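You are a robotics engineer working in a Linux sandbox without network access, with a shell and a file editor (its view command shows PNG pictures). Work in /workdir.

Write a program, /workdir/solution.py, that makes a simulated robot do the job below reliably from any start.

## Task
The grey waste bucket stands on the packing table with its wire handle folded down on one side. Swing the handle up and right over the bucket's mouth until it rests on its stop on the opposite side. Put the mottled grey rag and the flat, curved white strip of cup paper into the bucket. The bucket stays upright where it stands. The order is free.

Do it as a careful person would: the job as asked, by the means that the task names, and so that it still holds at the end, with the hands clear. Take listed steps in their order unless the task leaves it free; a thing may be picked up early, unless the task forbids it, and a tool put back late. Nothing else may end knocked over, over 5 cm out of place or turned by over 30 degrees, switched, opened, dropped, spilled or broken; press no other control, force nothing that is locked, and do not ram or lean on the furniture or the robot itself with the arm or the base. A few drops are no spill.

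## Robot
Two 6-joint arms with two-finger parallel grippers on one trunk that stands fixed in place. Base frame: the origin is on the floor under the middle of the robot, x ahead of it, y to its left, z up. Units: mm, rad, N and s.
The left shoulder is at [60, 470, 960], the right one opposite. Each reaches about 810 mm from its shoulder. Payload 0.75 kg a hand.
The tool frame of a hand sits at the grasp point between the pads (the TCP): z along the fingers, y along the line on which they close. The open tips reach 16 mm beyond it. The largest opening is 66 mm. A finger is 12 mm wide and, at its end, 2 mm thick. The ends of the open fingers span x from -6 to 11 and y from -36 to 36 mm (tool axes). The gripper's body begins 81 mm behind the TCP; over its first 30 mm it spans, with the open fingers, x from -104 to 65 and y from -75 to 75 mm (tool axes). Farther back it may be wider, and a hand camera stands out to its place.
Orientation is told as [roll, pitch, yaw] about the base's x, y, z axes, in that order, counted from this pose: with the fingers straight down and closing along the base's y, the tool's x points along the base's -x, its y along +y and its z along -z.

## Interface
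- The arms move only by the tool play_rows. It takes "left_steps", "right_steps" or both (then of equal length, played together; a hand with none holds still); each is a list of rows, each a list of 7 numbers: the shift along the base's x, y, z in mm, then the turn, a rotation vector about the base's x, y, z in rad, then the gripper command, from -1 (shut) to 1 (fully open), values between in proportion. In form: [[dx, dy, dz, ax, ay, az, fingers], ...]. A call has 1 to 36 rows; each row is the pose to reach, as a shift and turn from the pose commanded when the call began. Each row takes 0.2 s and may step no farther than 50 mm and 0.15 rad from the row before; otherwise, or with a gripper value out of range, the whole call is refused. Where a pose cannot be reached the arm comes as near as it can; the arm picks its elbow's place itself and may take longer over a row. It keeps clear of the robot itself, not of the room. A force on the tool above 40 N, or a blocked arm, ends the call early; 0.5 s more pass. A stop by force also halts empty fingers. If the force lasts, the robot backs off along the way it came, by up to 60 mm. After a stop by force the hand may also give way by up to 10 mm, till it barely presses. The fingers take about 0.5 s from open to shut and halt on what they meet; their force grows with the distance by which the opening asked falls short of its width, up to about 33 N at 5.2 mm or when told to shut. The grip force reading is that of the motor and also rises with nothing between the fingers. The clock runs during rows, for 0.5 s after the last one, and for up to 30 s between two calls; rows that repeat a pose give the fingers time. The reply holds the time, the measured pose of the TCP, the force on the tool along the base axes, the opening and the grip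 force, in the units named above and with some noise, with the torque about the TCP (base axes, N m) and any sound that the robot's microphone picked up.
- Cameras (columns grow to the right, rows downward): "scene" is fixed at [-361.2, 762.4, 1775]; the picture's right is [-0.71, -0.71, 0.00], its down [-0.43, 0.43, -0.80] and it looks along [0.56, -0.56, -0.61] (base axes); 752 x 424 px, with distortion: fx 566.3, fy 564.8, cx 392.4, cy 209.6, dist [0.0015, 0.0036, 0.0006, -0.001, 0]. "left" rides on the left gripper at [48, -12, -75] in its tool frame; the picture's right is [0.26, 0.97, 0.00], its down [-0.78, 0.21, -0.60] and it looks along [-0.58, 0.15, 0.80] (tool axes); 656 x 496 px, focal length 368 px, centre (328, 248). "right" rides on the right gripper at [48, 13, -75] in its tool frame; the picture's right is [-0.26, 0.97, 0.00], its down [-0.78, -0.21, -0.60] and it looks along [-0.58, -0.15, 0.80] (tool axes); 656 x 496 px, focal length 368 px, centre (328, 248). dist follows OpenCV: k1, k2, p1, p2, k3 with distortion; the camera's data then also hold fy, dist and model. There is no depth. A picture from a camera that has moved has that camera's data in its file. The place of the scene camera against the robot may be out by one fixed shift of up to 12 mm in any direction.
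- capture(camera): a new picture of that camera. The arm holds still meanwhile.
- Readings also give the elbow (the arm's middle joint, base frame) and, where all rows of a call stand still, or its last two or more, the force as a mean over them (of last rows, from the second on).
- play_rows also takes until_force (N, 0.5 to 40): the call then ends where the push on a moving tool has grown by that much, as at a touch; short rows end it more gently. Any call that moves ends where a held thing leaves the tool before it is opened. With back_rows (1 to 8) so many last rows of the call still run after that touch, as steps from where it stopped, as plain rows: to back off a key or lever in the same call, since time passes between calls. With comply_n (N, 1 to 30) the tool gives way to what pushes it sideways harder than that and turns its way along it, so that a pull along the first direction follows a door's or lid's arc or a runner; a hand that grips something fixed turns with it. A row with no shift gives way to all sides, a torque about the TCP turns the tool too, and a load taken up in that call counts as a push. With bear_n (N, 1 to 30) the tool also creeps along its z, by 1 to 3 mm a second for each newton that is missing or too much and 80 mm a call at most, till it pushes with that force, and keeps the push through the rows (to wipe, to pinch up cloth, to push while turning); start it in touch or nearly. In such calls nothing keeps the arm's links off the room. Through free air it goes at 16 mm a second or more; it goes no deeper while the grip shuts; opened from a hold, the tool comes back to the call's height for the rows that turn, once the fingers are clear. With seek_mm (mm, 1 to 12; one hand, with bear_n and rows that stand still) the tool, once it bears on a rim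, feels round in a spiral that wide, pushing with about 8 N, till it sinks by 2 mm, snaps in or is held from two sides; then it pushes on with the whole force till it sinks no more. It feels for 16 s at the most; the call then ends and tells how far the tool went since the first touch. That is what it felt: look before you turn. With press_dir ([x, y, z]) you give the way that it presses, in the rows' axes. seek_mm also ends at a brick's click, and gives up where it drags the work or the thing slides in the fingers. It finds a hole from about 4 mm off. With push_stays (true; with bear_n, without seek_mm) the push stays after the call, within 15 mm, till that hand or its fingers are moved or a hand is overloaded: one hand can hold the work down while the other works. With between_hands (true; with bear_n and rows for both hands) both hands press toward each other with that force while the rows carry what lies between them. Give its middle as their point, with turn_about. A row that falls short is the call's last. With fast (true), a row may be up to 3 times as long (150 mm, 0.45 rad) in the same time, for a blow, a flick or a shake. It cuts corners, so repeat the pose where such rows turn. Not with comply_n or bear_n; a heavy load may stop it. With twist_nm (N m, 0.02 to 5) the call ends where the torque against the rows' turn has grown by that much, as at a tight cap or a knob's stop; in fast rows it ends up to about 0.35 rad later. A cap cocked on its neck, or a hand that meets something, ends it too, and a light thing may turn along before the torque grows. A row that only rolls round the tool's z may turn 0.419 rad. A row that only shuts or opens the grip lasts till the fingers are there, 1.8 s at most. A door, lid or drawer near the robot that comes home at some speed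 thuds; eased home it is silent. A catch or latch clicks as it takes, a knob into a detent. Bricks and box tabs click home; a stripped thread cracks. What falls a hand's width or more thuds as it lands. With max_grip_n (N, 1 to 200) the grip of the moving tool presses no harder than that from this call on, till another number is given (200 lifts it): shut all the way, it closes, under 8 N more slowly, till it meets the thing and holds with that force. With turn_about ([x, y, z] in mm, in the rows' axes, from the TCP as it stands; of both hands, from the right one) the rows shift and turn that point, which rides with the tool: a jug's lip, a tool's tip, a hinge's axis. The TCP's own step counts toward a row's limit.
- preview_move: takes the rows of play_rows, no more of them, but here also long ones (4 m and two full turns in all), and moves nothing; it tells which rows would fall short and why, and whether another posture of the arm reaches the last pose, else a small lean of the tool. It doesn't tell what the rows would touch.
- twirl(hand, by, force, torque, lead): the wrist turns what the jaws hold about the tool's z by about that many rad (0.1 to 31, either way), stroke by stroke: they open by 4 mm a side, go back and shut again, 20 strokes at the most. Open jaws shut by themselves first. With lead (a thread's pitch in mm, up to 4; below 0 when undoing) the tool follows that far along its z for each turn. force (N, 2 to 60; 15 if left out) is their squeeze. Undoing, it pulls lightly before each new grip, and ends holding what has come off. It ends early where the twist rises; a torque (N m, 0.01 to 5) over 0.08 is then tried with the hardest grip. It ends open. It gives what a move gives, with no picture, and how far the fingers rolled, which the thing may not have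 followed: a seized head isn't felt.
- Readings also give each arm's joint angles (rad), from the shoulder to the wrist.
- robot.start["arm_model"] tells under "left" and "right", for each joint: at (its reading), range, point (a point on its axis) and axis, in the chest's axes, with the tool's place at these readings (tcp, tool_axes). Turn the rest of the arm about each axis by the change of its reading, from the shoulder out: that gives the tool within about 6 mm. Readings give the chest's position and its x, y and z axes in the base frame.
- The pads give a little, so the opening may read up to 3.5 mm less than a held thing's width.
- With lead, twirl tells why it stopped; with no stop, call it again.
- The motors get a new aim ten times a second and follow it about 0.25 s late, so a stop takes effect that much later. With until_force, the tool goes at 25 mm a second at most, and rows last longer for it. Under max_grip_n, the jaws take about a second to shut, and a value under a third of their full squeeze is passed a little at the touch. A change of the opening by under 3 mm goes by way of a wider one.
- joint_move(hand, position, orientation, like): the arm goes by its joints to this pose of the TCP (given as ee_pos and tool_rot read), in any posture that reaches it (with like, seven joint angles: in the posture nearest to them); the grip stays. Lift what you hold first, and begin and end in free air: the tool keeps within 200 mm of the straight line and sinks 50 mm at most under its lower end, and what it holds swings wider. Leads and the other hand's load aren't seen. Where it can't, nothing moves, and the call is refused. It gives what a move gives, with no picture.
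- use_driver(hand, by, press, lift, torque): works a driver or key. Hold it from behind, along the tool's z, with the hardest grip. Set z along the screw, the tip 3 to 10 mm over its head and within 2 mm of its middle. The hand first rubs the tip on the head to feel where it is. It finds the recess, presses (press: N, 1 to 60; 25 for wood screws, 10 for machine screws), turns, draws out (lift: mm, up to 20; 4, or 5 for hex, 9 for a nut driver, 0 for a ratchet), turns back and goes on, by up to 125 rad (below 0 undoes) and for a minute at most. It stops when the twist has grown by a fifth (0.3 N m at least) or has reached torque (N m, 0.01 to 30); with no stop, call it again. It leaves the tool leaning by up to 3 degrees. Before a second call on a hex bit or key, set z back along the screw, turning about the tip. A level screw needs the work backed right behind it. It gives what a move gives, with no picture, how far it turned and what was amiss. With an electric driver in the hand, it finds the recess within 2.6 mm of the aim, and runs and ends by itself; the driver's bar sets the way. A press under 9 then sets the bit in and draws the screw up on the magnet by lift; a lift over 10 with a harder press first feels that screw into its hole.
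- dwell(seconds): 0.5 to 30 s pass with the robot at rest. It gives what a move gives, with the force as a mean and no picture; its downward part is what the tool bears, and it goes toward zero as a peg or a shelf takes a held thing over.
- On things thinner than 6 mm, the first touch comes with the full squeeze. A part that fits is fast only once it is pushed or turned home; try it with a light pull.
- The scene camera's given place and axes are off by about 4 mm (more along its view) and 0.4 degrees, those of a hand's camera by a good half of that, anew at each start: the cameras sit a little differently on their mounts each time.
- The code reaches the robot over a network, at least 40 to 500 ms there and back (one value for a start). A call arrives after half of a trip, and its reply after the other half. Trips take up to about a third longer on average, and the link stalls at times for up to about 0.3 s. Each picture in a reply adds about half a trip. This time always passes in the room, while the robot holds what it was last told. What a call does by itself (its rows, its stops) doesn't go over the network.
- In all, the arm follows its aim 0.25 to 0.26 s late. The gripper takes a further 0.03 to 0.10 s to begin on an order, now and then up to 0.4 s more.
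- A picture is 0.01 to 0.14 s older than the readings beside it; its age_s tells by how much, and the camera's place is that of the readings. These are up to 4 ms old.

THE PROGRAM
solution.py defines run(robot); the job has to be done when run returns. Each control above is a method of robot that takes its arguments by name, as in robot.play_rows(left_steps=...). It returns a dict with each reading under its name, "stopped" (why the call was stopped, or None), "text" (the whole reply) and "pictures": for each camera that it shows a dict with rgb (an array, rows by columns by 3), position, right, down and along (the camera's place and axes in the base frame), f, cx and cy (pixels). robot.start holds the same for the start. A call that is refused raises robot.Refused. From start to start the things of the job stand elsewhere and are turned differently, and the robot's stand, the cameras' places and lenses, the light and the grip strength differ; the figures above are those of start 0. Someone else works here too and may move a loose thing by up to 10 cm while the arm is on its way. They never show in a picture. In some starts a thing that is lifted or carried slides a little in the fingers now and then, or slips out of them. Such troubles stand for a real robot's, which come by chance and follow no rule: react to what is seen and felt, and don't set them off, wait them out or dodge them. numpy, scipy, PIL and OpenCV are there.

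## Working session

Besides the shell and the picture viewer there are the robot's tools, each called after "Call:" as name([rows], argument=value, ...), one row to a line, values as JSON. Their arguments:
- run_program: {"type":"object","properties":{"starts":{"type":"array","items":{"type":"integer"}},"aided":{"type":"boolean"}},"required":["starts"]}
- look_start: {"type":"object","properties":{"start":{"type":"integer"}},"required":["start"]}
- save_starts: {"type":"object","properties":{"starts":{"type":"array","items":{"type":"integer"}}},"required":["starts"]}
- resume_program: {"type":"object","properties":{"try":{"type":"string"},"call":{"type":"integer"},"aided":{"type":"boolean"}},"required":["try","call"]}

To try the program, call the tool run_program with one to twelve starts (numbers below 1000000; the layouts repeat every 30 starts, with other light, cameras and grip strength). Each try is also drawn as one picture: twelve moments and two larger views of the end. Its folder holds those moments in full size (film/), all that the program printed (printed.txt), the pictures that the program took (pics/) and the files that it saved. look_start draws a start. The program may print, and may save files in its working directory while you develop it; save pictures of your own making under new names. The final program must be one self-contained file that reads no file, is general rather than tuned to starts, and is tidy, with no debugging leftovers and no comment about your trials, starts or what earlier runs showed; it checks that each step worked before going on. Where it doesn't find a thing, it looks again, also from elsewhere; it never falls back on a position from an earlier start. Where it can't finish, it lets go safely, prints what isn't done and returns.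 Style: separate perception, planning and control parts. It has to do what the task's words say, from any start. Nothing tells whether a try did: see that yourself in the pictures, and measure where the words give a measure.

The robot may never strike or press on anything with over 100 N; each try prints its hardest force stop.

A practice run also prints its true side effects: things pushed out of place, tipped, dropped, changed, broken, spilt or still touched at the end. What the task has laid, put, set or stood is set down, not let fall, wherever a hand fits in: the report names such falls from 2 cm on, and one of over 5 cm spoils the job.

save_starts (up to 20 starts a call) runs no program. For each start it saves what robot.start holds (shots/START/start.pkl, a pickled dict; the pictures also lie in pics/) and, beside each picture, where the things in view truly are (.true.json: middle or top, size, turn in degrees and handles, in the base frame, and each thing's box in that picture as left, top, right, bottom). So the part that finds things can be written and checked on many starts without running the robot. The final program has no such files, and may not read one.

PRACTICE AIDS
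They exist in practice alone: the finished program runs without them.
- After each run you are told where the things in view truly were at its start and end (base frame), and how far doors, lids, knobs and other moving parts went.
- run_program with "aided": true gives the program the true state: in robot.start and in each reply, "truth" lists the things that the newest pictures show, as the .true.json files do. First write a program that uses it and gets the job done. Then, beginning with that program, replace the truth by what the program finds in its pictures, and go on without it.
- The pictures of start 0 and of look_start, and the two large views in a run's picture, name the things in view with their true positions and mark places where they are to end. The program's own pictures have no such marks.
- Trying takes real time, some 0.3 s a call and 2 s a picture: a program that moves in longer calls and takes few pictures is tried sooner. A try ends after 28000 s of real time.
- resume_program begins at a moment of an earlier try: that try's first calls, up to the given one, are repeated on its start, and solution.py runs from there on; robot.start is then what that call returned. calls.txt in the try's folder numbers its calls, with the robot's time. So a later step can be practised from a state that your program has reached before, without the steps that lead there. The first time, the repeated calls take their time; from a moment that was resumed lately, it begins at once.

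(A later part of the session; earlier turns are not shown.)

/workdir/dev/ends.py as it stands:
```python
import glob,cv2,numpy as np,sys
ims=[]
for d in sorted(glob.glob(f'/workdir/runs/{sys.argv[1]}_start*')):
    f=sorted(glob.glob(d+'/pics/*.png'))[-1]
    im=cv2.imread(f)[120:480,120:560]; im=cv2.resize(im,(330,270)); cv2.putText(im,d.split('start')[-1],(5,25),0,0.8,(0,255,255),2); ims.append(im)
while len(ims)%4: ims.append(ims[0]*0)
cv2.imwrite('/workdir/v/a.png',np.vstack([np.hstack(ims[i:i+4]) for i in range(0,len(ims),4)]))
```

View /workdir/v/a.png

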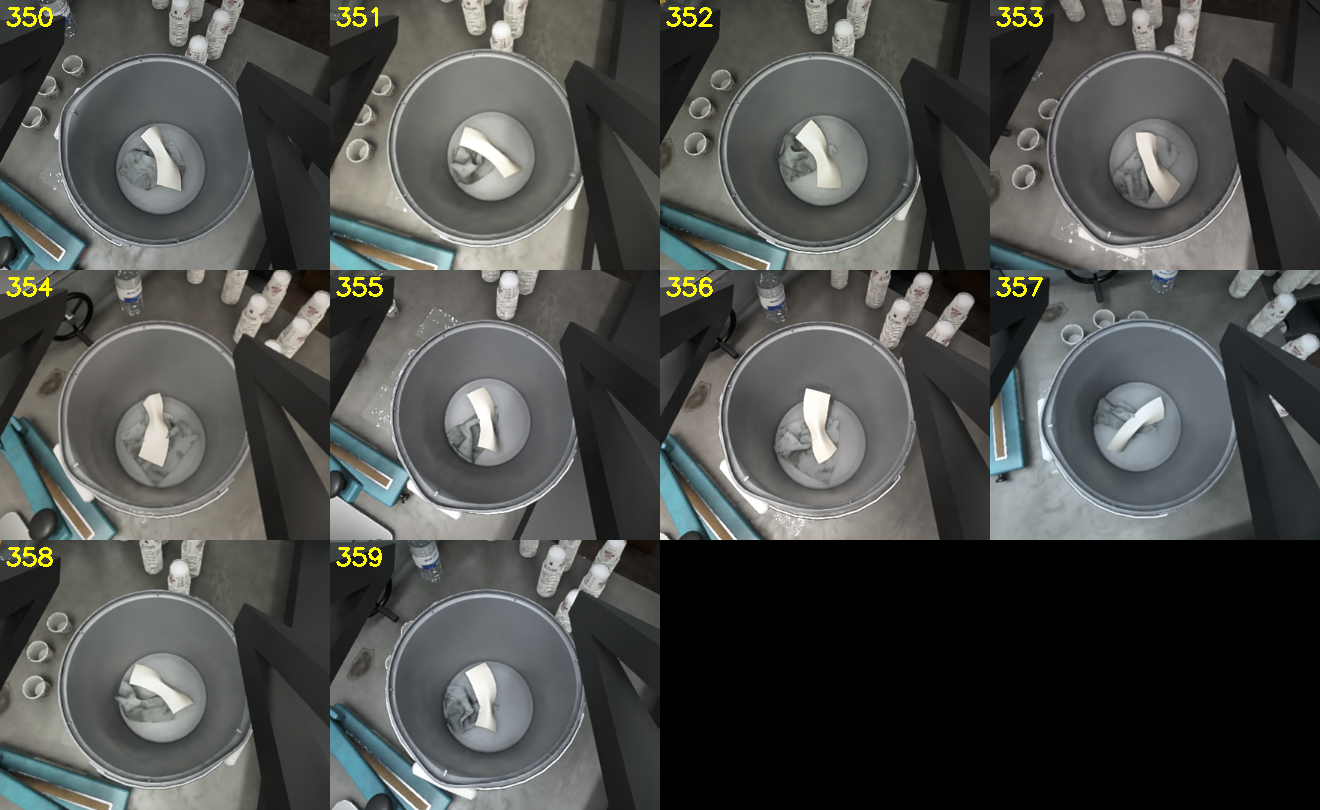

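Call:
run_program(starts=[360,361,362,363,364,365,366,367,368,369])

```text
start 360: the program ran to its end; ended at 180 s after 103 calls; force stops 0; side effects: none; picture: runs/029_start360/film.png
truly, at the start (base frame, mm): waste bucket handle middle [373.0, -7.0, 988.0], turned to 93.0 degrees (shut 93.0, open -93.0); cotton rag middle [260.0, -170.0, 753.0], its own corners [[179.0, -119.0, 751.0], [207.0, -257.0, 751.0], [338.0, -218.0, 756.0], [311.0, -84.0, 752.0]], 93% lying open; waste bucket middle [430.0, 113.0, 883.0], turned -25.0 degrees; paper cup blank middle [280.0, 350.0, 750.0], its own corners [[217.0, 385.0, 750.0], [284.0, 278.0, 750.0], [339.0, 288.0, 750.0], [250.0, 430.0, 750.0]], 100% lying open; top cup middle [430.0, -320.0, 876.0], turned -90.0 degrees; counted cup stack middle [430.0, -320.0, 823.0], turned -90.0 degrees; top cup middle [425.0, -230.0, 876.0], turned -23.0 degrees; top cup middle [530.0, -315.0, 876.0], turned 111.0 degrees; cup scale tare button middle [414.0, 465.0, 769.0], slid to -0.0 (shut 0.0, open 2.0); sealer arm middle [585.0, 350.0, 880.0], turned to 24.0 degrees (shut 24.0, open 0.0); sealer timer dial middle [414.0, 364.0, 771.0], turned to 105.0 degrees (shut 0.0, open 245.0); counted cup stack middle [425.0, -230.0, 823.0], turned -23.0 degrees; counted cup stack middle [530.0, -315.0, 823.0], turned 111.0 degrees; top cup middle [525.0, -220.0, 876.0], turned 178.0 degrees; cup scale middle [500.0, 520.0, 759.0], turned -90.0 degrees; top cup middle [435.0, -140.0, 876.0], turned 44.0 degrees
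truly, at the end (base frame, mm): waste bucket handle middle [487.0, 233.0, 988.0], turned to -93.0 degrees (shut 93.0, open -93.0); cotton rag middle [459.0, 132.0, 766.0], its own corners [[385.0, 93.0, 755.0], [413.0, 141.0, 755.0], [499.0, 86.0, 756.0], [478.0, 199.0, 756.0]], 46% lying open; waste bucket middle [430.0, 113.0, 883.0], turned -25.0 degrees; paper cup blank middle [433.0, 109.0, 776.0], its own corners [[500.0, 99.0, 791.0], [409.0, 172.0, 770.0], [364.0, 150.0, 755.0], [487.0, 46.0, 781.0]], 91% lying open; top cup middle [430.0, -320.0, 876.0], turned -90.0 degrees; counted cup stack middle [430.0, -320.0, 823.0], turned -90.0 degrees; top cup middle [425.0, -230.0, 876.0], turned -23.0 degrees; top cup middle [530.0, -315.0, 876.0], turned 111.0 degrees; cup scale tare button middle [414.0, 465.0, 769.0], slid to -0.0 (shut 0.0, open 2.0); sealer arm middle [585.0, 350.0, 880.0], turned to 24.0 degrees (shut 24.0, open 0.0); sealer timer dial middle [414.0, 364.0, 771.0], turned to 105.0 degrees (shut 0.0, open 245.0); counted cup stack middle [425.0, -230.0, 823.0], turned -23.0 degrees; counted cup stack middle [530.0, -315.0, 823.0], turned 111.0 degrees; top cup middle [525.0, -220.0, 876.0], turned 178.0 degrees; cup scale middle [500.0, 520.0, 759.0], turned -90.0 degrees; top cup middle [435.0, -140.0, 876.0], turned 44.0 degrees
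truly, parts that move: waste bucket handle turns from 93 (shut) to -93 (open) degrees: 93 at the start, -93 to 93 on the way, -93 at the end; cup scale tare button slides from 0 (shut) to 2 (open) mm: -0 at the start, -0 to -0 on the way, -0 at the end; sealer arm turns from 24 (shut) to 0 (open) degrees: 24 at the start, 24 to 24 on the way, 24 at the end; sealer timer dial turns from 0 (shut) to 245 (open) degrees: 105 at the start, 105 to 105 on the way, 105 at the end
Done: swing the handle over.
Done: put the rag into the bucket.
Done: put the paper strip into the bucket.
Done: take the hands away.

start 361: the program ran to its end; ended at 195 s after 104 calls; force stops 1, the hardest at 40 N; side effects: none; picture: runs/029_start361/film.png
truly, at the start (base frame, mm): waste bucket handle middle [499.0, -38.0, 988.0], turned to 93.0 degrees (shut 93.0, open -93.0); cotton rag middle [260.0, -220.0, 753.0], its own corners [[179.0, -169.0, 751.0], [207.0, -307.0, 751.0], [338.0, -268.0, 756.0], [311.0, -134.0, 752.0]], 93% lying open; waste bucket middle [484.0, 94.0, 883.0], turned 6.0 degrees; paper cup blank middle [280.0, 300.0, 750.0], its own corners [[217.0, 335.0, 750.0], [284.0, 228.0, 750.0], [339.0, 238.0, 750.0], [250.0, 380.0, 750.0]], 100% lying open; top cup middle [430.0, -370.0, 876.0], turned -90.0 degrees; top cup middle [425.0, -280.0, 876.0], turned -23.0 degrees; counted cup stack middle [430.0, -370.0, 823.0], turned -90.0 degrees; top cup middle [530.0, -365.0, 876.0], turned 111.0 degrees; counted cup stack middle [425.0, -280.0, 823.0], turned -23.0 degrees; top cup middle [525.0, -270.0, 876.0], turned 178.0 degrees; cup scale tare button middle [414.0, 415.0, 769.0], slid to -0.0 (shut 0.0, open 2.0); counted cup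 stack middle [530.0, -365.0, 823.0], turned 111.0 degrees; top cup middle [435.0, -190.0, 876.0], turned 44.0 degrees; sealer timer dial middle [414.0, 314.0, 771.0], turned to 105.0 degrees (shut 0.0, open 245.0); cup scale middle [500.0, 470.0, 759.0], turned -90.0 degrees; counted cup stack middle [525.0, -270.0, 823.0], turned 178.0 degrees
truly, at the end (base frame, mm): waste bucket handle middle [472.0, 226.0, 988.0], turned to -93.0 degrees (shut 93.0, open -93.0); cotton rag middle [504.0, 114.0, 765.0], its own corners [[451.0, 168.0, 755.0], [478.0, 32.0, 756.0], [562.0, 130.0, 759.0], [513.0, 188.0, 755.0]], 54% lying open; waste bucket middle [485.0, 94.0, 883.0], turned 6.0 degrees; paper cup blank middle [491.0, 92.0, 786.0], its own corners [[553.0, 85.0, 817.0], [458.0, 152.0, 785.0], [422.0, 128.0, 755.0], [551.0, 34.0, 793.0]], 80% lying open; top cup middle [430.0, -370.0, 876.0], turned -90.0 degrees; top cup middle [425.0, -280.0, 876.0], turned -23.0 degrees; counted cup stack middle [430.0, -370.0, 823.0], turned -90.0 degrees; top cup middle [530.0, -365.0, 876.0], turned 111.0 degrees; counted cup stack middle [425.0, -280.0, 823.0], turned -23.0 degrees; top cup middle [525.0, -270.0, 876.0], turned 178.0 degrees; counted cup stack middle [530.0, -365.0, 823.0], turned 111.0 degrees; top cup middle [435.0, -190.0, 876.0], turned 44.0 degrees; sealer arm middle [585.0, 300.0, 880.0], turned to 24.0 degrees (shut 24.0, open 0.0); sealer timer dial middle [414.0, 314.0, 771.0], turned to 105.0 degrees (shut 0.0, open 245.0); cup scale middle [500.0, 470.0, 759.0], turned -90.0 degrees; counted cup stack middle [525.0, -270.0, 823.0], turned 178.0 degrees
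truly, parts that move: waste bucket handle turns from 93 (shut) to -93 (open) degrees: 93 at the start, -93 to 93 on the way, -93 at the end; cup scale tare button slides from 0 (shut) to 2 (open) mm: -0 at the start, -0 to -0 on the way, -0 at the end; sealer timer dial turns from 0 (shut) to 245 (open) degrees: 105 at the start, 105 to 105 on the way, 105 at the end; sealer arm turns from 24 (shut) to 0 (open) degrees: 24 at the start, 24 to 24 on the way, 24 at the end; hand wheel turns from 0 (shut) to 360 (open) degrees: 0 at the start, 0 to 0 on the way, 0 at the end
Done: swing the handle over.
Done: put the rag into the bucket.
Done: put the paper strip into the bucket.
Done: take the hands away.

start 362: the program ran to its end; ended at 183 s after 103 calls; force stops 0; side effects: none; picture: runs/029_start362/film.png
truly, at the start (base frame, mm): waste bucket handle middle [360.0, -45.0, 988.0], turned to 93.0 degrees (shut 93.0, open -93.0); cotton rag middle [310.0, -270.0, 753.0], its own corners [[229.0, -219.0, 751.0], [257.0, -357.0, 751.0], [388.0, -318.0, 756.0], [361.0, -184.0, 752.0]], 93% lying open; waste bucket middle [491.0, -23.0, 883.0], turned -81.0 degrees; paper cup blank middle [330.0, 250.0, 750.0], its own corners [[267.0, 285.0, 750.0], [334.0, 178.0, 750.0], [389.0, 188.0, 750.0], [300.0, 330.0, 750.0]], 100% lying open; top cup middle [480.0, -420.0, 876.0], turned -90.0 degrees; top cup middle [475.0, -330.0, 876.0], turned -23.0 degrees; counted cup stack middle [480.0, -420.0, 823.0], turned -90.0 degrees; counted cup stack middle [475.0, -330.0, 823.0], turned -23.0 degrees; top cup middle [580.0, -415.0, 876.0], turned 111.0 degrees; top cup middle [485.0, -240.0, 876.0], turned 44.0 degrees; top cup middle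 [575.0, -320.0, 876.0], turned 178.0 degrees; counted cup stack middle [580.0, -415.0, 823.0], turned 111.0 degrees; cup scale tare button middle [464.0, 365.0, 769.0], slid to -0.0 (shut 0.0, open 2.0); counted cup stack middle [485.0, -240.0, 823.0], turned 44.0 degrees
truly, at the end (base frame, mm): waste bucket handle middle [622.0, -3.0, 988.0], turned to -93.0 degrees (shut 93.0, open -93.0); waste bucket middle [491.0, -23.0, 883.0], turned -81.0 degrees; paper cup blank middle [516.0, -59.0, 810.0], its own corners [[478.0, -45.0, 757.0], [531.0, -124.0, 832.0], [575.0, -98.0, 856.0], [480.0, -1.0, 766.0]], 77% lying open; top cup middle [480.0, -420.0, 876.0], turned -90.0 degrees; top cup middle [475.0, -330.0, 876.0], turned -23.0 degrees; counted cup stack middle [480.0, -420.0, 823.0], turned -90.0 degrees; counted cup stack middle [475.0, -330.0, 823.0], turned -23.0 degrees; top cup middle [580.0, -415.0, 876.0], turned 111.0 degrees; top cup middle [485.0, -240.0, 876.0], turned 44.0 degrees; top cup middle [575.0, -320.0, 876.0], turned 178.0 degrees; counted cup stack middle [580.0, -415.0, 823.0], turned 111.0 degrees; counted cup stack middle [485.0, -240.0, 823.0], turned 44.0 degrees; counted cup stack middle [575.0, -320.0, 823.0], turned 178.0 degrees
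truly, parts that move: waste bucket handle turns from 93 (shut) to -93 (open) degrees: 93 at the start, -93 to 93 on the way, -93 at the end; cup scale tare button slides from 0 (shut) to 2 (open) mm: -0 at the start, -0 to -0 on the way, -0 at the end; sealer arm turns from 24 (shut) to 0 (open) degrees: 24 at the start, 24 to 24 on the way, 24 at the end; sealer timer dial turns from 0 (shut) to 245 (open) degrees: 105 at the start, 105 to 105 on the way, 105 at the end
Done: swing the handle over.
Done: put the rag into the bucket.
Done: put the paper strip into the bucket.
Done: take the hands away.

start 363: the program ran to its end; ended at 224 s after 104 calls; force stops 0; side effects: none; picture: runs/029_start363/film.png
truly, at the start (base frame, mm): waste bucket handle middle [390.0, -57.0, 988.0], turned to 93.0 degrees (shut 93.0, open -93.0); cotton rag middle [260.0, -220.0, 753.0], its own corners [[179.0, -169.0, 751.0], [207.0, -307.0, 751.0], [338.0, -268.0, 756.0], [311.0, -134.0, 752.0]], 93% lying open; waste bucket middle [437.0, 67.0, 883.0], turned -20.0 degrees; paper cup blank middle [280.0, 300.0, 750.0], its own corners [[217.0, 335.0, 750.0], [284.0, 228.0, 750.0], [339.0, 238.0, 750.0], [250.0, 380.0, 750.0]], 100% lying open; top cup middle [430.0, -370.0, 876.0], turned -90.0 degrees; top cup middle [425.0, -280.0, 876.0], turned -23.0 degrees; counted cup stack middle [430.0, -370.0, 823.0], turned -90.0 degrees; top cup middle [530.0, -365.0, 876.0], turned 111.0 degrees; counted cup stack middle [425.0, -280.0, 823.0], turned -23.0 degrees; top cup middle [525.0, -270.0, 876.0], turned 178.0 degrees; cup scale tare button middle [414.0, 415.0, 769.0], slid to -0.0 (shut 0.0, open 2.0); counted cup stack middle [530.0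, -365.0, 823.0], turned 111.0 degrees; top cup middle [435.0, -190.0, 876.0], turned 44.0 degrees; sealer arm middle [585.0, 300.0, 880.0], turned to 24.0 degrees (shut 24.0, open 0.0); sealer timer dial middle [414.0, 314.0, 771.0], turned to 105.0 degrees (shut 0.0, open 245.0); counted cup stack middle [525.0, -270.0, 823.0], turned 178.0 degrees
truly, at the end (base frame, mm): waste bucket handle middle [483.0, 191.0, 988.0], turned to -93.0 degrees (shut 93.0, open -93.0); cotton rag middle [468.0, 116.0, 769.0], its own corners [[492.0, 143.0, 755.0], [430.0, 51.0, 755.0], [519.0, 124.0, 764.0], [503.0, 149.0, 808.0]], 35% lying open; waste bucket middle [437.0, 67.0, 883.0], turned -20.0 degrees; paper cup blank middle [452.0, 66.0, 769.0], its own corners [[521.0, 74.0, 761.0], [411.0, 120.0, 776.0], [372.0, 86.0, 773.0], [520.0, 18.0, 755.0]], 96% lying open; top cup middle [430.0, -370.0, 876.0], turned -90.0 degrees; top cup middle [425.0, -280.0, 876.0], turned -23.0 degrees; counted cup stack middle [430.0, -370.0, 823.0], turned -90.0 degrees; top cup middle [530.0, -365.0, 876.0], turned 111.0 degrees; counted cup stack middle [425.0, -280.0, 823.0], turned -23.0 degrees; top cup middle [525.0, -270.0, 876.0], turned 178.0 degrees; counted cup stack middle [530.0, -365.0, 823.0], turned 111.0 degrees; top cup middle [435.0, -190.0, 876.0], turned 44.0 degrees; sealer arm middle [585.0, 300.0, 880.0], turned to 24.0 degrees (shut 24.0, open 0.0); sealer timer dial middle [414.0, 314.0, 771.0], turned to 105.0 degrees (shut 0.0, open 245.0); cup scale middle [500.0, 470.0, 759.0], turned -90.0 degrees; counted cup stack middle [525.0, -270.0, 823.0], turned 178.0 degrees
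truly, parts that move: waste bucket handle turns from 93 (shut) to -93 (open) degrees: 93 at the start, -93 to 93 on the way, -93 at the end; cup scale tare button slides from 0 (shut) to 2 (open) mm: -0 at the start, -0 to -0 on the way, -0 at the end; sealer arm turns from 24 (shut) to 0 (open) degrees: 24 at the start, 24 to 24 on the way, 24 at the end; sealer timer dial turns from 0 (shut) to 245 (open) degrees: 105 at the start, 105 to 105 on the way, 105 at the end; hand wheel turns from 0 (shut) to 360 (open) degrees: 0 at the start, 0 to 0 on the way, 0 at the end
Done: swing the handle over.
Done: put the rag into the bucket.
Done: put the paper strip into the bucket.
Done: take the hands away.

start 364: the program ran to its end; ended at 190 s after 104 calls; force stops 0; side effects: none; picture: runs/029_start364/film.png
truly, at the start (base frame, mm): waste bucket handle middle [592.0, 10.0, 989.0], turned to 93.0 degrees (shut 93.0, open -93.0); cotton rag middle [360.0, -220.0, 753.0], its own corners [[279.0, -169.0, 751.0], [307.0, -307.0, 751.0], [438.0, -268.0, 756.0], [411.0, -134.0, 752.0]], 93% lying open; waste bucket middle [470.0, 61.0, 883.0], turned 67.0 degrees; paper cup blank middle [380.0, 300.0, 750.0], its own corners [[317.0, 335.0, 750.0], [384.0, 228.0, 750.0], [439.0, 238.0, 750.0], [350.0, 380.0, 750.0]], 100% lying open; top cup middle [530.0, -370.0, 876.0], turned -90.0 degrees; top cup middle [525.0, -280.0, 876.0], turned -23.0 degrees; counted cup stack middle [530.0, -370.0, 823.0], turned -90.0 degrees; counted cup stack middle [525.0, -280.0, 823.0], turned -23.0 degrees; top cup middle [630.0, -365.0, 876.0], turned 111.0 degrees; cup scale tare button middle [514.0, 415.0, 769.0], slid to -0.0 (shut 0.0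, open 2.0)
truly, at the end (base frame, mm): waste bucket handle middle [347.0, 112.0, 988.0], turned to -93.0 degrees (shut 93.0, open -93.0); cotton rag middle [482.0, 108.0, 765.0], its own corners [[483.0, 42.0, 756.0], [561.0, 86.0, 755.0], [485.0, 158.0, 787.0], [482.0, 104.0, 756.0]], 46% lying open; waste bucket middle [470.0, 61.0, 883.0], turned 67.0 degrees; paper cup blank middle [465.0, 66.0, 781.0], its own corners [[505.0, 13.0, 768.0], [482.0, 130.0, 804.0], [434.0, 144.0, 779.0], [489.0, -2.0, 755.0]], 88% lying open; top cup middle [530.0, -370.0, 876.0], turned -90.0 degrees; top cup middle [525.0, -280.0, 876.0], turned -23.0 degrees; counted cup stack middle [530.0, -370.0, 823.0], turned -90.0 degrees; counted cup stack middle [525.0, -280.0, 823.0], turned -23.0 degrees; top cup middle [630.0, -365.0, 876.0], turned 111.0 degrees; cup scale tare button middle [514.0, 415.0, 769.0], slid to -0.0 (shut 0.0, open 2.0); top cup middle [535.0, -190.0, 876.0], turned 44.0 degrees
truly, parts that move: waste bucket handle turns from 93 (shut) to -93 (open) degrees: 93 at the start, -93 to 93 on the way, -93 at the end; cup scale tare button slides from 0 (shut) to 2 (open) mm: -0 at the start, -0 to -0 on the way, -0 at the end; sealer arm turns from 24 (shut) to 0 (open) degrees: 24 at the start, 24 to 24 on the way, 24 at the end; sealer timer dial turns from 0 (shut) to 245 (open) degrees: 105 at the start, 105 to 105 on the way, 105 at the end
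Done: swing the handle over.
Done: put the rag into the bucket.
Done: put the paper strip into the bucket.
Done: take the hands away.

start 365: the program ran to its end; ended at 255 s after 132 calls; force stops 0; side effects: none; picture: runs/029_start365/film.png
truly, at the start (base frame, mm): waste bucket handle middle [448.0, -92.0, 988.0], turned to 93.0 degrees (shut 93.0, open -93.0); cotton rag middle [310.0, -220.0, 753.0], its own corners [[229.0, -169.0, 751.0], [257.0, -307.0, 751.0], [388.0, -268.0, 756.0], [361.0, -134.0, 752.0]], 93% lying open; waste bucket middle [447.0, 41.0, 883.0], turned 1.0 degrees; paper cup blank middle [330.0, 300.0, 750.0], its own corners [[267.0, 335.0, 750.0], [334.0, 228.0, 750.0], [389.0, 238.0, 750.0], [300.0, 380.0, 750.0]], 100% lying open; top cup middle [480.0, -370.0, 876.0], turned -90.0 degrees; top cup middle [475.0, -280.0, 876.0], turned -23.0 degrees; counted cup stack middle [480.0, -370.0, 823.0], turned -90.0 degrees; top cup middle [580.0, -365.0, 876.0], turned 111.0 degrees; counted cup stack middle [475.0, -280.0, 823.0], turned -23.0 degrees; cup scale tare button middle [464.0, 415.0, 769.0], slid to -0.0 (shut 0.0, open 2.0); top cup middle [485.0, -190.0, 876.0], turned 44.0 degrees; top cup middle [575.0, -270.0, 876.0], turned 178.0 degrees; counted cup stack middle [580.0, -365.0, 823.0], turned 111.0 degrees; sealer timer dial middle [464.0, 314.0, 771.0], turned to 105.0 degrees (shut 0.0, open 245.0)
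truly, at the end (base frame, mm): waste bucket handle middle [455.0, 179.0, 988.0], turned to -93.0 degrees (shut 93.0, open -93.0); cotton rag middle [480.0, 84.0, 767.0], its own corners [[465.0, 28.0, 755.0], [524.0, 72.0, 755.0], [546.0, 74.0, 758.0], [429.0, 77.0, 755.0]], 41% lying open; waste bucket middle [450.0, 46.0, 883.0], turned -2.0 degrees; paper cup blank middle [443.0, 54.0, 774.0], its own corners [[510.0, 37.0, 776.0], [424.0, 117.0, 791.0], [374.0, 101.0, 774.0], [492.0, -11.0, 755.0]], 88% lying open; top cup middle [480.0, -370.0, 876.0], turned -90.0 degrees; top cup middle [475.0, -280.0, 876.0], turned -23.0 degrees; counted cup stack middle [480.0, -370.0, 823.0], turned -90.0 degrees; top cup middle [580.0, -365.0, 876.0], turned 111.0 degrees; counted cup stack middle [475.0, -280.0, 823.0], turned -23.0 degrees; cup scale tare button middle [464.0, 415.0, 769.0], slid to -0.0 (shut 0.0, open 2.0); top cup middle [485.0, -190.0, 876.0], turned 44.0 degrees; top cup middle [575.0, -270.0, 876.0], turned 178.0 degrees; counted cup stack middle [580.0, -365.0, 823.0], turned 111.0 degrees; sealer timer dial middle [464.0, 314.0, 771.0], turned to 105.0 degrees (shut 0.0, open 245.0)
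truly, parts that move: waste bucket handle turns from 93 (shut) to -93 (open) degrees: 93 at the start, -93 to 93 on the way, -93 at the end; cup scale tare button slides from 0 (shut) to 2 (open) mm: -0 at the start, -0 to -0 on the way, -0 at the end; sealer timer dial turns from 0 (shut) to 245 (open) degrees: 105 at the start, 105 to 105 on the way, 105 at the end; sealer arm turns from 24 (shut) to 0 (open) degrees: 24 at the start, 24 to 24 on the way, 24 at the end
Done: swing the handle over.
Done: put the rag into the bucket.
Paper strip: the fingers missed it.
Done: put the paper strip into the bucket.
Done: take the hands away.

start 366: the program ran to its end; ended at 199 s after 105 calls; force stops 0; side effects: none; picture: runs/029_start366/film.png
truly, at the start (base frame, mm): waste bucket handle middle [379.0, -109.0, 988.0], turned to 93.0 degrees (shut 93.0, open -93.0); cotton rag middle [260.0, -220.0, 753.0], its own corners [[179.0, -169.0, 751.0], [207.0, -307.0, 751.0], [338.0, -268.0, 756.0], [311.0, -134.0, 752.0]], 93% lying open; waste bucket middle [383.0, 24.0, 883.0], turned -1.0 degrees; paper cup blank middle [280.0, 300.0, 750.0], its own corners [[217.0, 335.0, 750.0], [284.0, 228.0, 750.0], [339.0, 238.0, 750.0], [250.0, 380.0, 750.0]], 100% lying open; top cup middle [430.0, -370.0, 876.0], turned -90.0 degrees; top cup middle [425.0, -280.0, 876.0], turned -23.0 degrees; counted cup stack middle [430.0, -370.0, 823.0], turned -90.0 degrees; top cup middle [530.0, -365.0, 876.0], turned 111.0 degrees; counted cup stack middle [425.0, -280.0, 823.0], turned -23.0 degrees; cup scale tare button middle [414.0, 415.0, 769.0], slid to -0.0 (shut 0.0, open 2.0); top cup middle [525.0, -270.0, 876.0], turned 178.0 degrees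; counted cup stack middle [530.0, -365.0, 823.0], turned 111.0 degrees; top cup middle [435.0, -190.0, 876.0], turned 44.0 degrees; sealer timer dial middle [414.0, 314.0, 771.0], turned to 105.0 degrees (shut 0.0, open 245.0); sealer arm middle [585.0, 300.0, 880.0], turned to 24.0 degrees (shut 24.0, open 0.0); cup scale middle [500.0, 470.0, 759.0], turned -90.0 degrees
truly, at the end (base frame, mm): waste bucket handle middle [395.0, 160.0, 988.0], turned to -93.0 degrees (shut 93.0, open -93.0); cotton rag middle [371.0, 57.0, 767.0], its own corners [[354.0, -8.0, 756.0], [417.0, 3.0, 755.0], [370.0, 127.0, 764.0], [394.0, 113.0, 755.0]], 44% lying open; waste bucket middle [385.0, 28.0, 883.0], turned -4.0 degrees; paper cup blank middle [404.0, 20.0, 782.0], its own corners [[471.0, 15.0, 762.0], [375.0, 81.0, 794.0], [331.0, 55.0, 803.0], [457.0, -39.0, 755.0]], 90% lying open; top cup middle [430.0, -370.0, 876.0], turned -90.0 degrees; top cup middle [425.0, -280.0, 876.0], turned -23.0 degrees; counted cup stack middle [430.0, -370.0, 823.0], turned -90.0 degrees; top cup middle [530.0, -365.0, 876.0], turned 111.0 degrees; counted cup stack middle [425.0, -280.0, 823.0], turned -23.0 degrees; top cup middle [525.0, -270.0, 876.0], turned 178.0 degrees; cup scale tare button middle [414.0, 415.0, 769.0], slid to -0.0 (shut 0.0, open 2.0); counted cup stack middle [530.0, -365.0, 823.0], turned 111.0 degrees; top cup middle [435.0, -190.0, 876.0], turned 44.0 degrees; sealer arm middle [585.0, 300.0, 880.0], turned to 24.0 degrees (shut 24.0, open 0.0); sealer timer dial middle [414.0, 314.0, 771.0], turned to 105.0 degrees (shut 0.0, open 245.0); counted cup stack middle [525.0, -270.0, 823.0], turned 178.0 degrees
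truly, parts that move: waste bucket handle turns from 93 (shut) to -93 (open) degrees: 93 at the start, -93 to 93 on the way, -93 at the end; cup scale tare button slides from 0 (shut) to 2 (open) mm: -0 at the start, -0 to -0 on the way, -0 at the end; sealer timer dial turns from 0 (shut) to 245 (open) degrees: 105 at the start, 105 to 105 on the way, 105 at the end; sealer arm turns from 24 (shut) to 0 (open) degrees: 24 at the start, 24 to 24 on the way, 24 at the end
Done: swing the handle over.
Done: put the rag into the bucket.
Done: put the paper strip into the bucket.
Done: take the hands away.

start 367: the program ran to its end; ended at 184 s after 104 calls; force stops 1, the hardest at 40 N; side effects: none; picture: runs/029_start367/film.png
truly, at the start (base frame, mm): waste bucket handle middle [565.0, 36.0, 989.0], turned to 93.0 degrees (shut 93.0, open -93.0); cotton rag middle [260.0, -220.0, 753.0], its own corners [[179.0, -169.0, 751.0], [207.0, -307.0, 751.0], [338.0, -268.0, 756.0], [311.0, -134.0, 752.0]], 93% lying open; waste bucket middle [434.0, 54.0, 883.0], turned 82.0 degrees; paper cup blank middle [280.0, 300.0, 750.0], its own corners [[217.0, 335.0, 750.0], [284.0, 228.0, 750.0], [339.0, 238.0, 750.0], [250.0, 380.0, 750.0]], 100% lying open; top cup middle [430.0, -370.0, 876.0], turned -90.0 degrees; top cup middle [425.0, -280.0, 876.0], turned -23.0 degrees; counted cup stack middle [430.0, -370.0, 823.0], turned -90.0 degrees; top cup middle [530.0, -365.0, 876.0], turned 111.0 degrees; counted cup stack middle [425.0, -280.0, 823.0], turned -23.0 degrees; top cup middle [525.0, -270.0, 876.0], turned 178.0 degrees; cup scale tare button middle [414.0, 415.0, 769.0], slid to -0.0 (shut 0.0, open 2.0); counted cup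 stack middle [530.0, -365.0, 823.0], turned 111.0 degrees; top cup middle [435.0, -190.0, 876.0], turned 44.0 degrees; sealer timer dial middle [414.0, 314.0, 771.0], turned to 105.0 degrees (shut 0.0, open 245.0); sealer arm middle [585.0, 300.0, 880.0], turned to 24.0 degrees (shut 24.0, open 0.0); cup scale middle [500.0, 470.0, 759.0], turned -90.0 degrees
truly, at the end (base frame, mm): waste bucket handle middle [302.0, 72.0, 988.0], turned to -93.0 degrees (shut 93.0, open -93.0); cotton rag middle [442.0, 98.0, 769.0], its own corners [[406.0, 78.0, 755.0], [507.0, 65.0, 758.0], [420.0, 153.0, 765.0], [417.0, 151.0, 755.0]], 44% lying open; waste bucket middle [434.0, 54.0, 883.0], turned 82.0 degrees; paper cup blank middle [446.0, 38.0, 780.0], its own corners [[511.0, 13.0, 784.0], [431.0, 101.0, 801.0], [382.0, 92.0, 783.0], [490.0, -29.0, 755.0]], 81% lying open; top cup middle [430.0, -370.0, 876.0], turned -90.0 degrees; top cup middle [425.0, -280.0, 876.0], turned -23.0 degrees; counted cup stack middle [430.0, -370.0, 823.0], turned -90.0 degrees; top cup middle [530.0, -365.0, 876.0], turned 111.0 degrees; counted cup stack middle [425.0, -280.0, 823.0], turned -23.0 degrees; cup scale tare button middle [414.0, 415.0, 769.0], slid to -0.0 (shut 0.0, open 2.0); top cup middle [525.0, -270.0, 876.0], turned 178.0 degrees; counted cup stack middle [530.0, -365.0, 823.0], turned 111.0 degrees; top cup middle [435.0, -190.0, 876.0], turned 44.0 degrees; sealer arm middle [585.0, 300.0, 880.0], turned to 24.0 degrees (shut 24.0, open 0.0); sealer timer dial middle [414.0, 314.0, 771.0], turned to 105.0 degrees (shut 0.0, open 245.0); cup scale middle [500.0, 470.0, 759.0], turned -90.0 degrees
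truly, parts that move: waste bucket handle turns from 93 (shut) to -93 (open) degrees: 93 at the start, -93 to 93 on the way, -93 at the end; cup scale tare button slides from 0 (shut) to 2 (open) mm: -0 at the start, -0 to -0 on the way, -0 at the end; sealer timer dial turns from 0 (shut) to 245 (open) degrees: 105 at the start, 105 to 105 on the way, 105 at the end; sealer arm turns from 24 (shut) to 0 (open) degrees: 24 at the start, 24 to 24 on the way, 24 at the end
Done: swing the handle over.
Done: put the rag into the bucket.
Done: put the paper strip into the bucket.
Done: take the hands away.

start 368: the program ran to its end; ended at 227 s after 105 calls; force stops 0; side effects: none; picture: runs/029_start368/film.png
truly, at the start (base frame, mm): waste bucket handle middle [443.0, -152.0, 988.0], turned to 93.0 degrees (shut 93.0, open -93.0); cotton rag middle [310.0, -270.0, 753.0], its own corners [[229.0, -219.0, 751.0], [257.0, -357.0, 751.0], [388.0, -318.0, 756.0], [361.0, -184.0, 752.0]], 93% lying open; waste bucket middle [453.0, -20.0, 883.0], turned -4.0 degrees; paper cup blank middle [330.0, 250.0, 750.0], its own corners [[267.0, 285.0, 750.0], [334.0, 178.0, 750.0], [389.0, 188.0, 750.0], [300.0, 330.0, 750.0]], 100% lying open; top cup middle [480.0, -420.0, 876.0], turned -90.0 degrees; top cup middle [475.0, -330.0, 876.0], turned -23.0 degrees; counted cup stack middle [480.0, -420.0, 823.0], turned -90.0 degrees; counted cup stack middle [475.0, -330.0, 823.0], turned -23.0 degrees; top cup middle [580.0, -415.0, 876.0], turned 111.0 degrees; top cup middle [485.0, -240.0, 876.0], turned 44.0 degrees; top cup middle [575.0, -320.0, 876.0], turned 178.0 degrees; cup scale tare button middle [464.0, 365.0, 769.0], slid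 to -0.0 (shut 0.0, open 2.0); counted cup stack middle [580.0, -415.0, 823.0], turned 111.0 degrees; counted cup stack middle [485.0, -240.0, 823.0], turned 44.0 degrees
truly, at the end (base frame, mm): waste bucket handle middle [462.0, 112.0, 988.0], turned to -93.0 degrees (shut 93.0, open -93.0); cotton rag middle [458.0, -4.0, 765.0], its own corners [[411.0, -89.0, 755.0], [515.0, 6.0, 755.0], [498.0, 69.0, 762.0], [469.0, -15.0, 755.0]], 54% lying open; waste bucket middle [453.0, -20.0, 883.0], turned -4.0 degrees; paper cup blank middle [467.0, -35.0, 781.0], its own corners [[515.0, -77.0, 755.0], [479.0, 33.0, 788.0], [424.0, 35.0, 798.0], [480.0, -115.0, 763.0]], 95% lying open; top cup middle [480.0, -420.0, 876.0], turned -90.0 degrees; top cup middle [475.0, -330.0, 876.0], turned -23.0 degrees; counted cup stack middle [480.0, -420.0, 823.0], turned -90.0 degrees; counted cup stack middle [475.0, -330.0, 823.0], turned -23.0 degrees; top cup middle [580.0, -415.0, 876.0], turned 111.0 degrees; top cup middle [485.0, -240.0, 876.0], turned 44.0 degrees; top cup middle [575.0, -320.0, 876.0], turned 178.0 degrees; counted cup stack middle [580.0, -415.0, 823.0], turned 111.0 degrees; cup scale tare button middle [464.0, 365.0, 769.0], slid to -0.0 (shut 0.0, open 2.0); counted cup stack middle [485.0, -240.0, 823.0], turned 44.0 degrees; counted cup stack middle [575.0, -320.0, 823.0], turned 178.0 degrees
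truly, parts that move: waste bucket handle turns from 93 (shut) to -93 (open) degrees: 93 at the start, -93 to 93 on the way, -93 at the end; cup scale tare button slides from 0 (shut) to 2 (open) mm: -0 at the start, -0 to -0 on the way, -0 at the end; sealer timer dial turns from 0 (shut) to 245 (open) degrees: 105 at the start, 105 to 105 on the way, 105 at the end; sealer arm turns from 24 (shut) to 0 (open) degrees: 24 at the start, 24 to 24 on the way, 24 at the end
Done: swing the handle over.
Done: put the rag into the bucket.
Done: put the paper strip into the bucket.
Done: take the hands away.

start 369: the program ran to its end; ended at 184 s after 104 calls; force stops 1, the hardest at 40 N; side effects: none; picture: runs/029_start369/film.png
truly, at the start (base frame, mm): waste bucket handle middle [579.0, 44.0, 988.0], turned to 93.0 degrees (shut 93.0, open -93.0); cotton rag middle [260.0, -220.0, 753.0], its own corners [[179.0, -169.0, 751.0], [207.0, -307.0, 751.0], [338.0, -268.0, 756.0], [311.0, -134.0, 752.0]], 93% lying open; waste bucket middle [448.0, 64.0, 883.0], turned 81.0 degrees; paper cup blank middle [280.0, 300.0, 750.0], its own corners [[217.0, 335.0, 750.0], [284.0, 228.0, 750.0], [339.0, 238.0, 750.0], [250.0, 380.0, 750.0]], 100% lying open; top cup middle [430.0, -370.0, 876.0], turned -90.0 degrees; top cup middle [425.0, -280.0, 876.0], turned -23.0 degrees; counted cup stack middle [430.0, -370.0, 823.0], turned -90.0 degrees; top cup middle [530.0, -365.0, 876.0], turned 111.0 degrees; counted cup stack middle [425.0, -280.0, 823.0], turned -23.0 degrees; top cup middle [525.0, -270.0, 876.0], turned 178.0 degrees; cup scale tare button middle [414.0, 415.0, 769.0], slid to -0.0 (shut 0.0, open 2.0); counted cup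 stack middle [530.0, -365.0, 823.0], turned 111.0 degrees; top cup middle [435.0, -190.0, 876.0], turned 44.0 degrees; sealer timer dial middle [414.0, 314.0, 771.0], turned to 105.0 degrees (shut 0.0, open 245.0); sealer arm middle [585.0, 300.0, 880.0], turned to 24.0 degrees (shut 24.0, open 0.0); cup scale middle [500.0, 470.0, 759.0], turned -90.0 degrees
truly, at the end (base frame, mm): waste bucket handle middle [316.0, 85.0, 988.0], turned to -93.0 degrees (shut 93.0, open -93.0); cotton rag middle [478.0, 111.0, 767.0], its own corners [[495.0, 145.0, 755.0], [446.0, 48.0, 761.0], [521.0, 136.0, 781.0], [510.0, 142.0, 783.0]], 35% lying open; waste bucket middle [447.0, 65.0, 883.0], turned 81.0 degrees; paper cup blank middle [462.0, 52.0, 770.0], its own corners [[526.0, 26.0, 770.0], [450.0, 118.0, 775.0], [401.0, 108.0, 770.0], [500.0, -21.0, 755.0]], 93% lying open; top cup middle [430.0, -370.0, 876.0], turned -90.0 degrees; top cup middle [425.0, -280.0, 876.0], turned -23.0 degrees; counted cup stack middle [430.0, -370.0, 823.0], turned -90.0 degrees; top cup middle [530.0, -365.0, 876.0], turned 111.0 degrees; counted cup stack middle [425.0, -280.0, 823.0], turned -23.0 degrees; top cup middle [525.0, -270.0, 876.0], turned 178.0 degrees; counted cup stack middle [530.0, -365.0, 823.0], turned 111.0 degrees; cup scale tare button middle [414.0, 415.0, 769.0], slid to -0.0 (shut 0.0, open 2.0); top cup middle [435.0, -190.0, 876.0], turned 44.0 degrees; sealer arm middle [585.0, 300.0, 880.0], turned to 24.0 degrees (shut 24.0, open 0.0); sealer timer dial middle [414.0, 314.0, 771.0], turned to 105.0 degrees (shut 0.0, open 245.0); counted cup stack middle [525.0, -270.0, 823.0], turned 178.0 degrees
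truly, parts that move: waste bucket handle turns from 93 (shut) to -93 (open) degrees: 93 at the start, -93 to 93 on the way, -93 at the end; cup scale tare button slides from 0 (shut) to 2 (open) mm: -0 at the start, -0 to -0 on the way, -0 at the end; sealer timer dial turns from 0 (shut) to 245 (open) degrees: 105 at the start, 105 to 105 on the way, 105 at the end; sealer arm turns from 24 (shut) to 0 (open) degrees: 24 at the start, 24 to 24 on the way, 24 at the end; hand wheel turns from 0 (shut) to 360 (open) degrees: 0 at the start, 0 to 0 on the way, 0 at the end
Done: swing the handle over.
Done: put the rag into the bucket.
Done: put the paper strip into the bucket.
Done: take the hands away.
```

```bash
cd /workdir; python3 dev/ends.py 029
```

```text
(no output)
```

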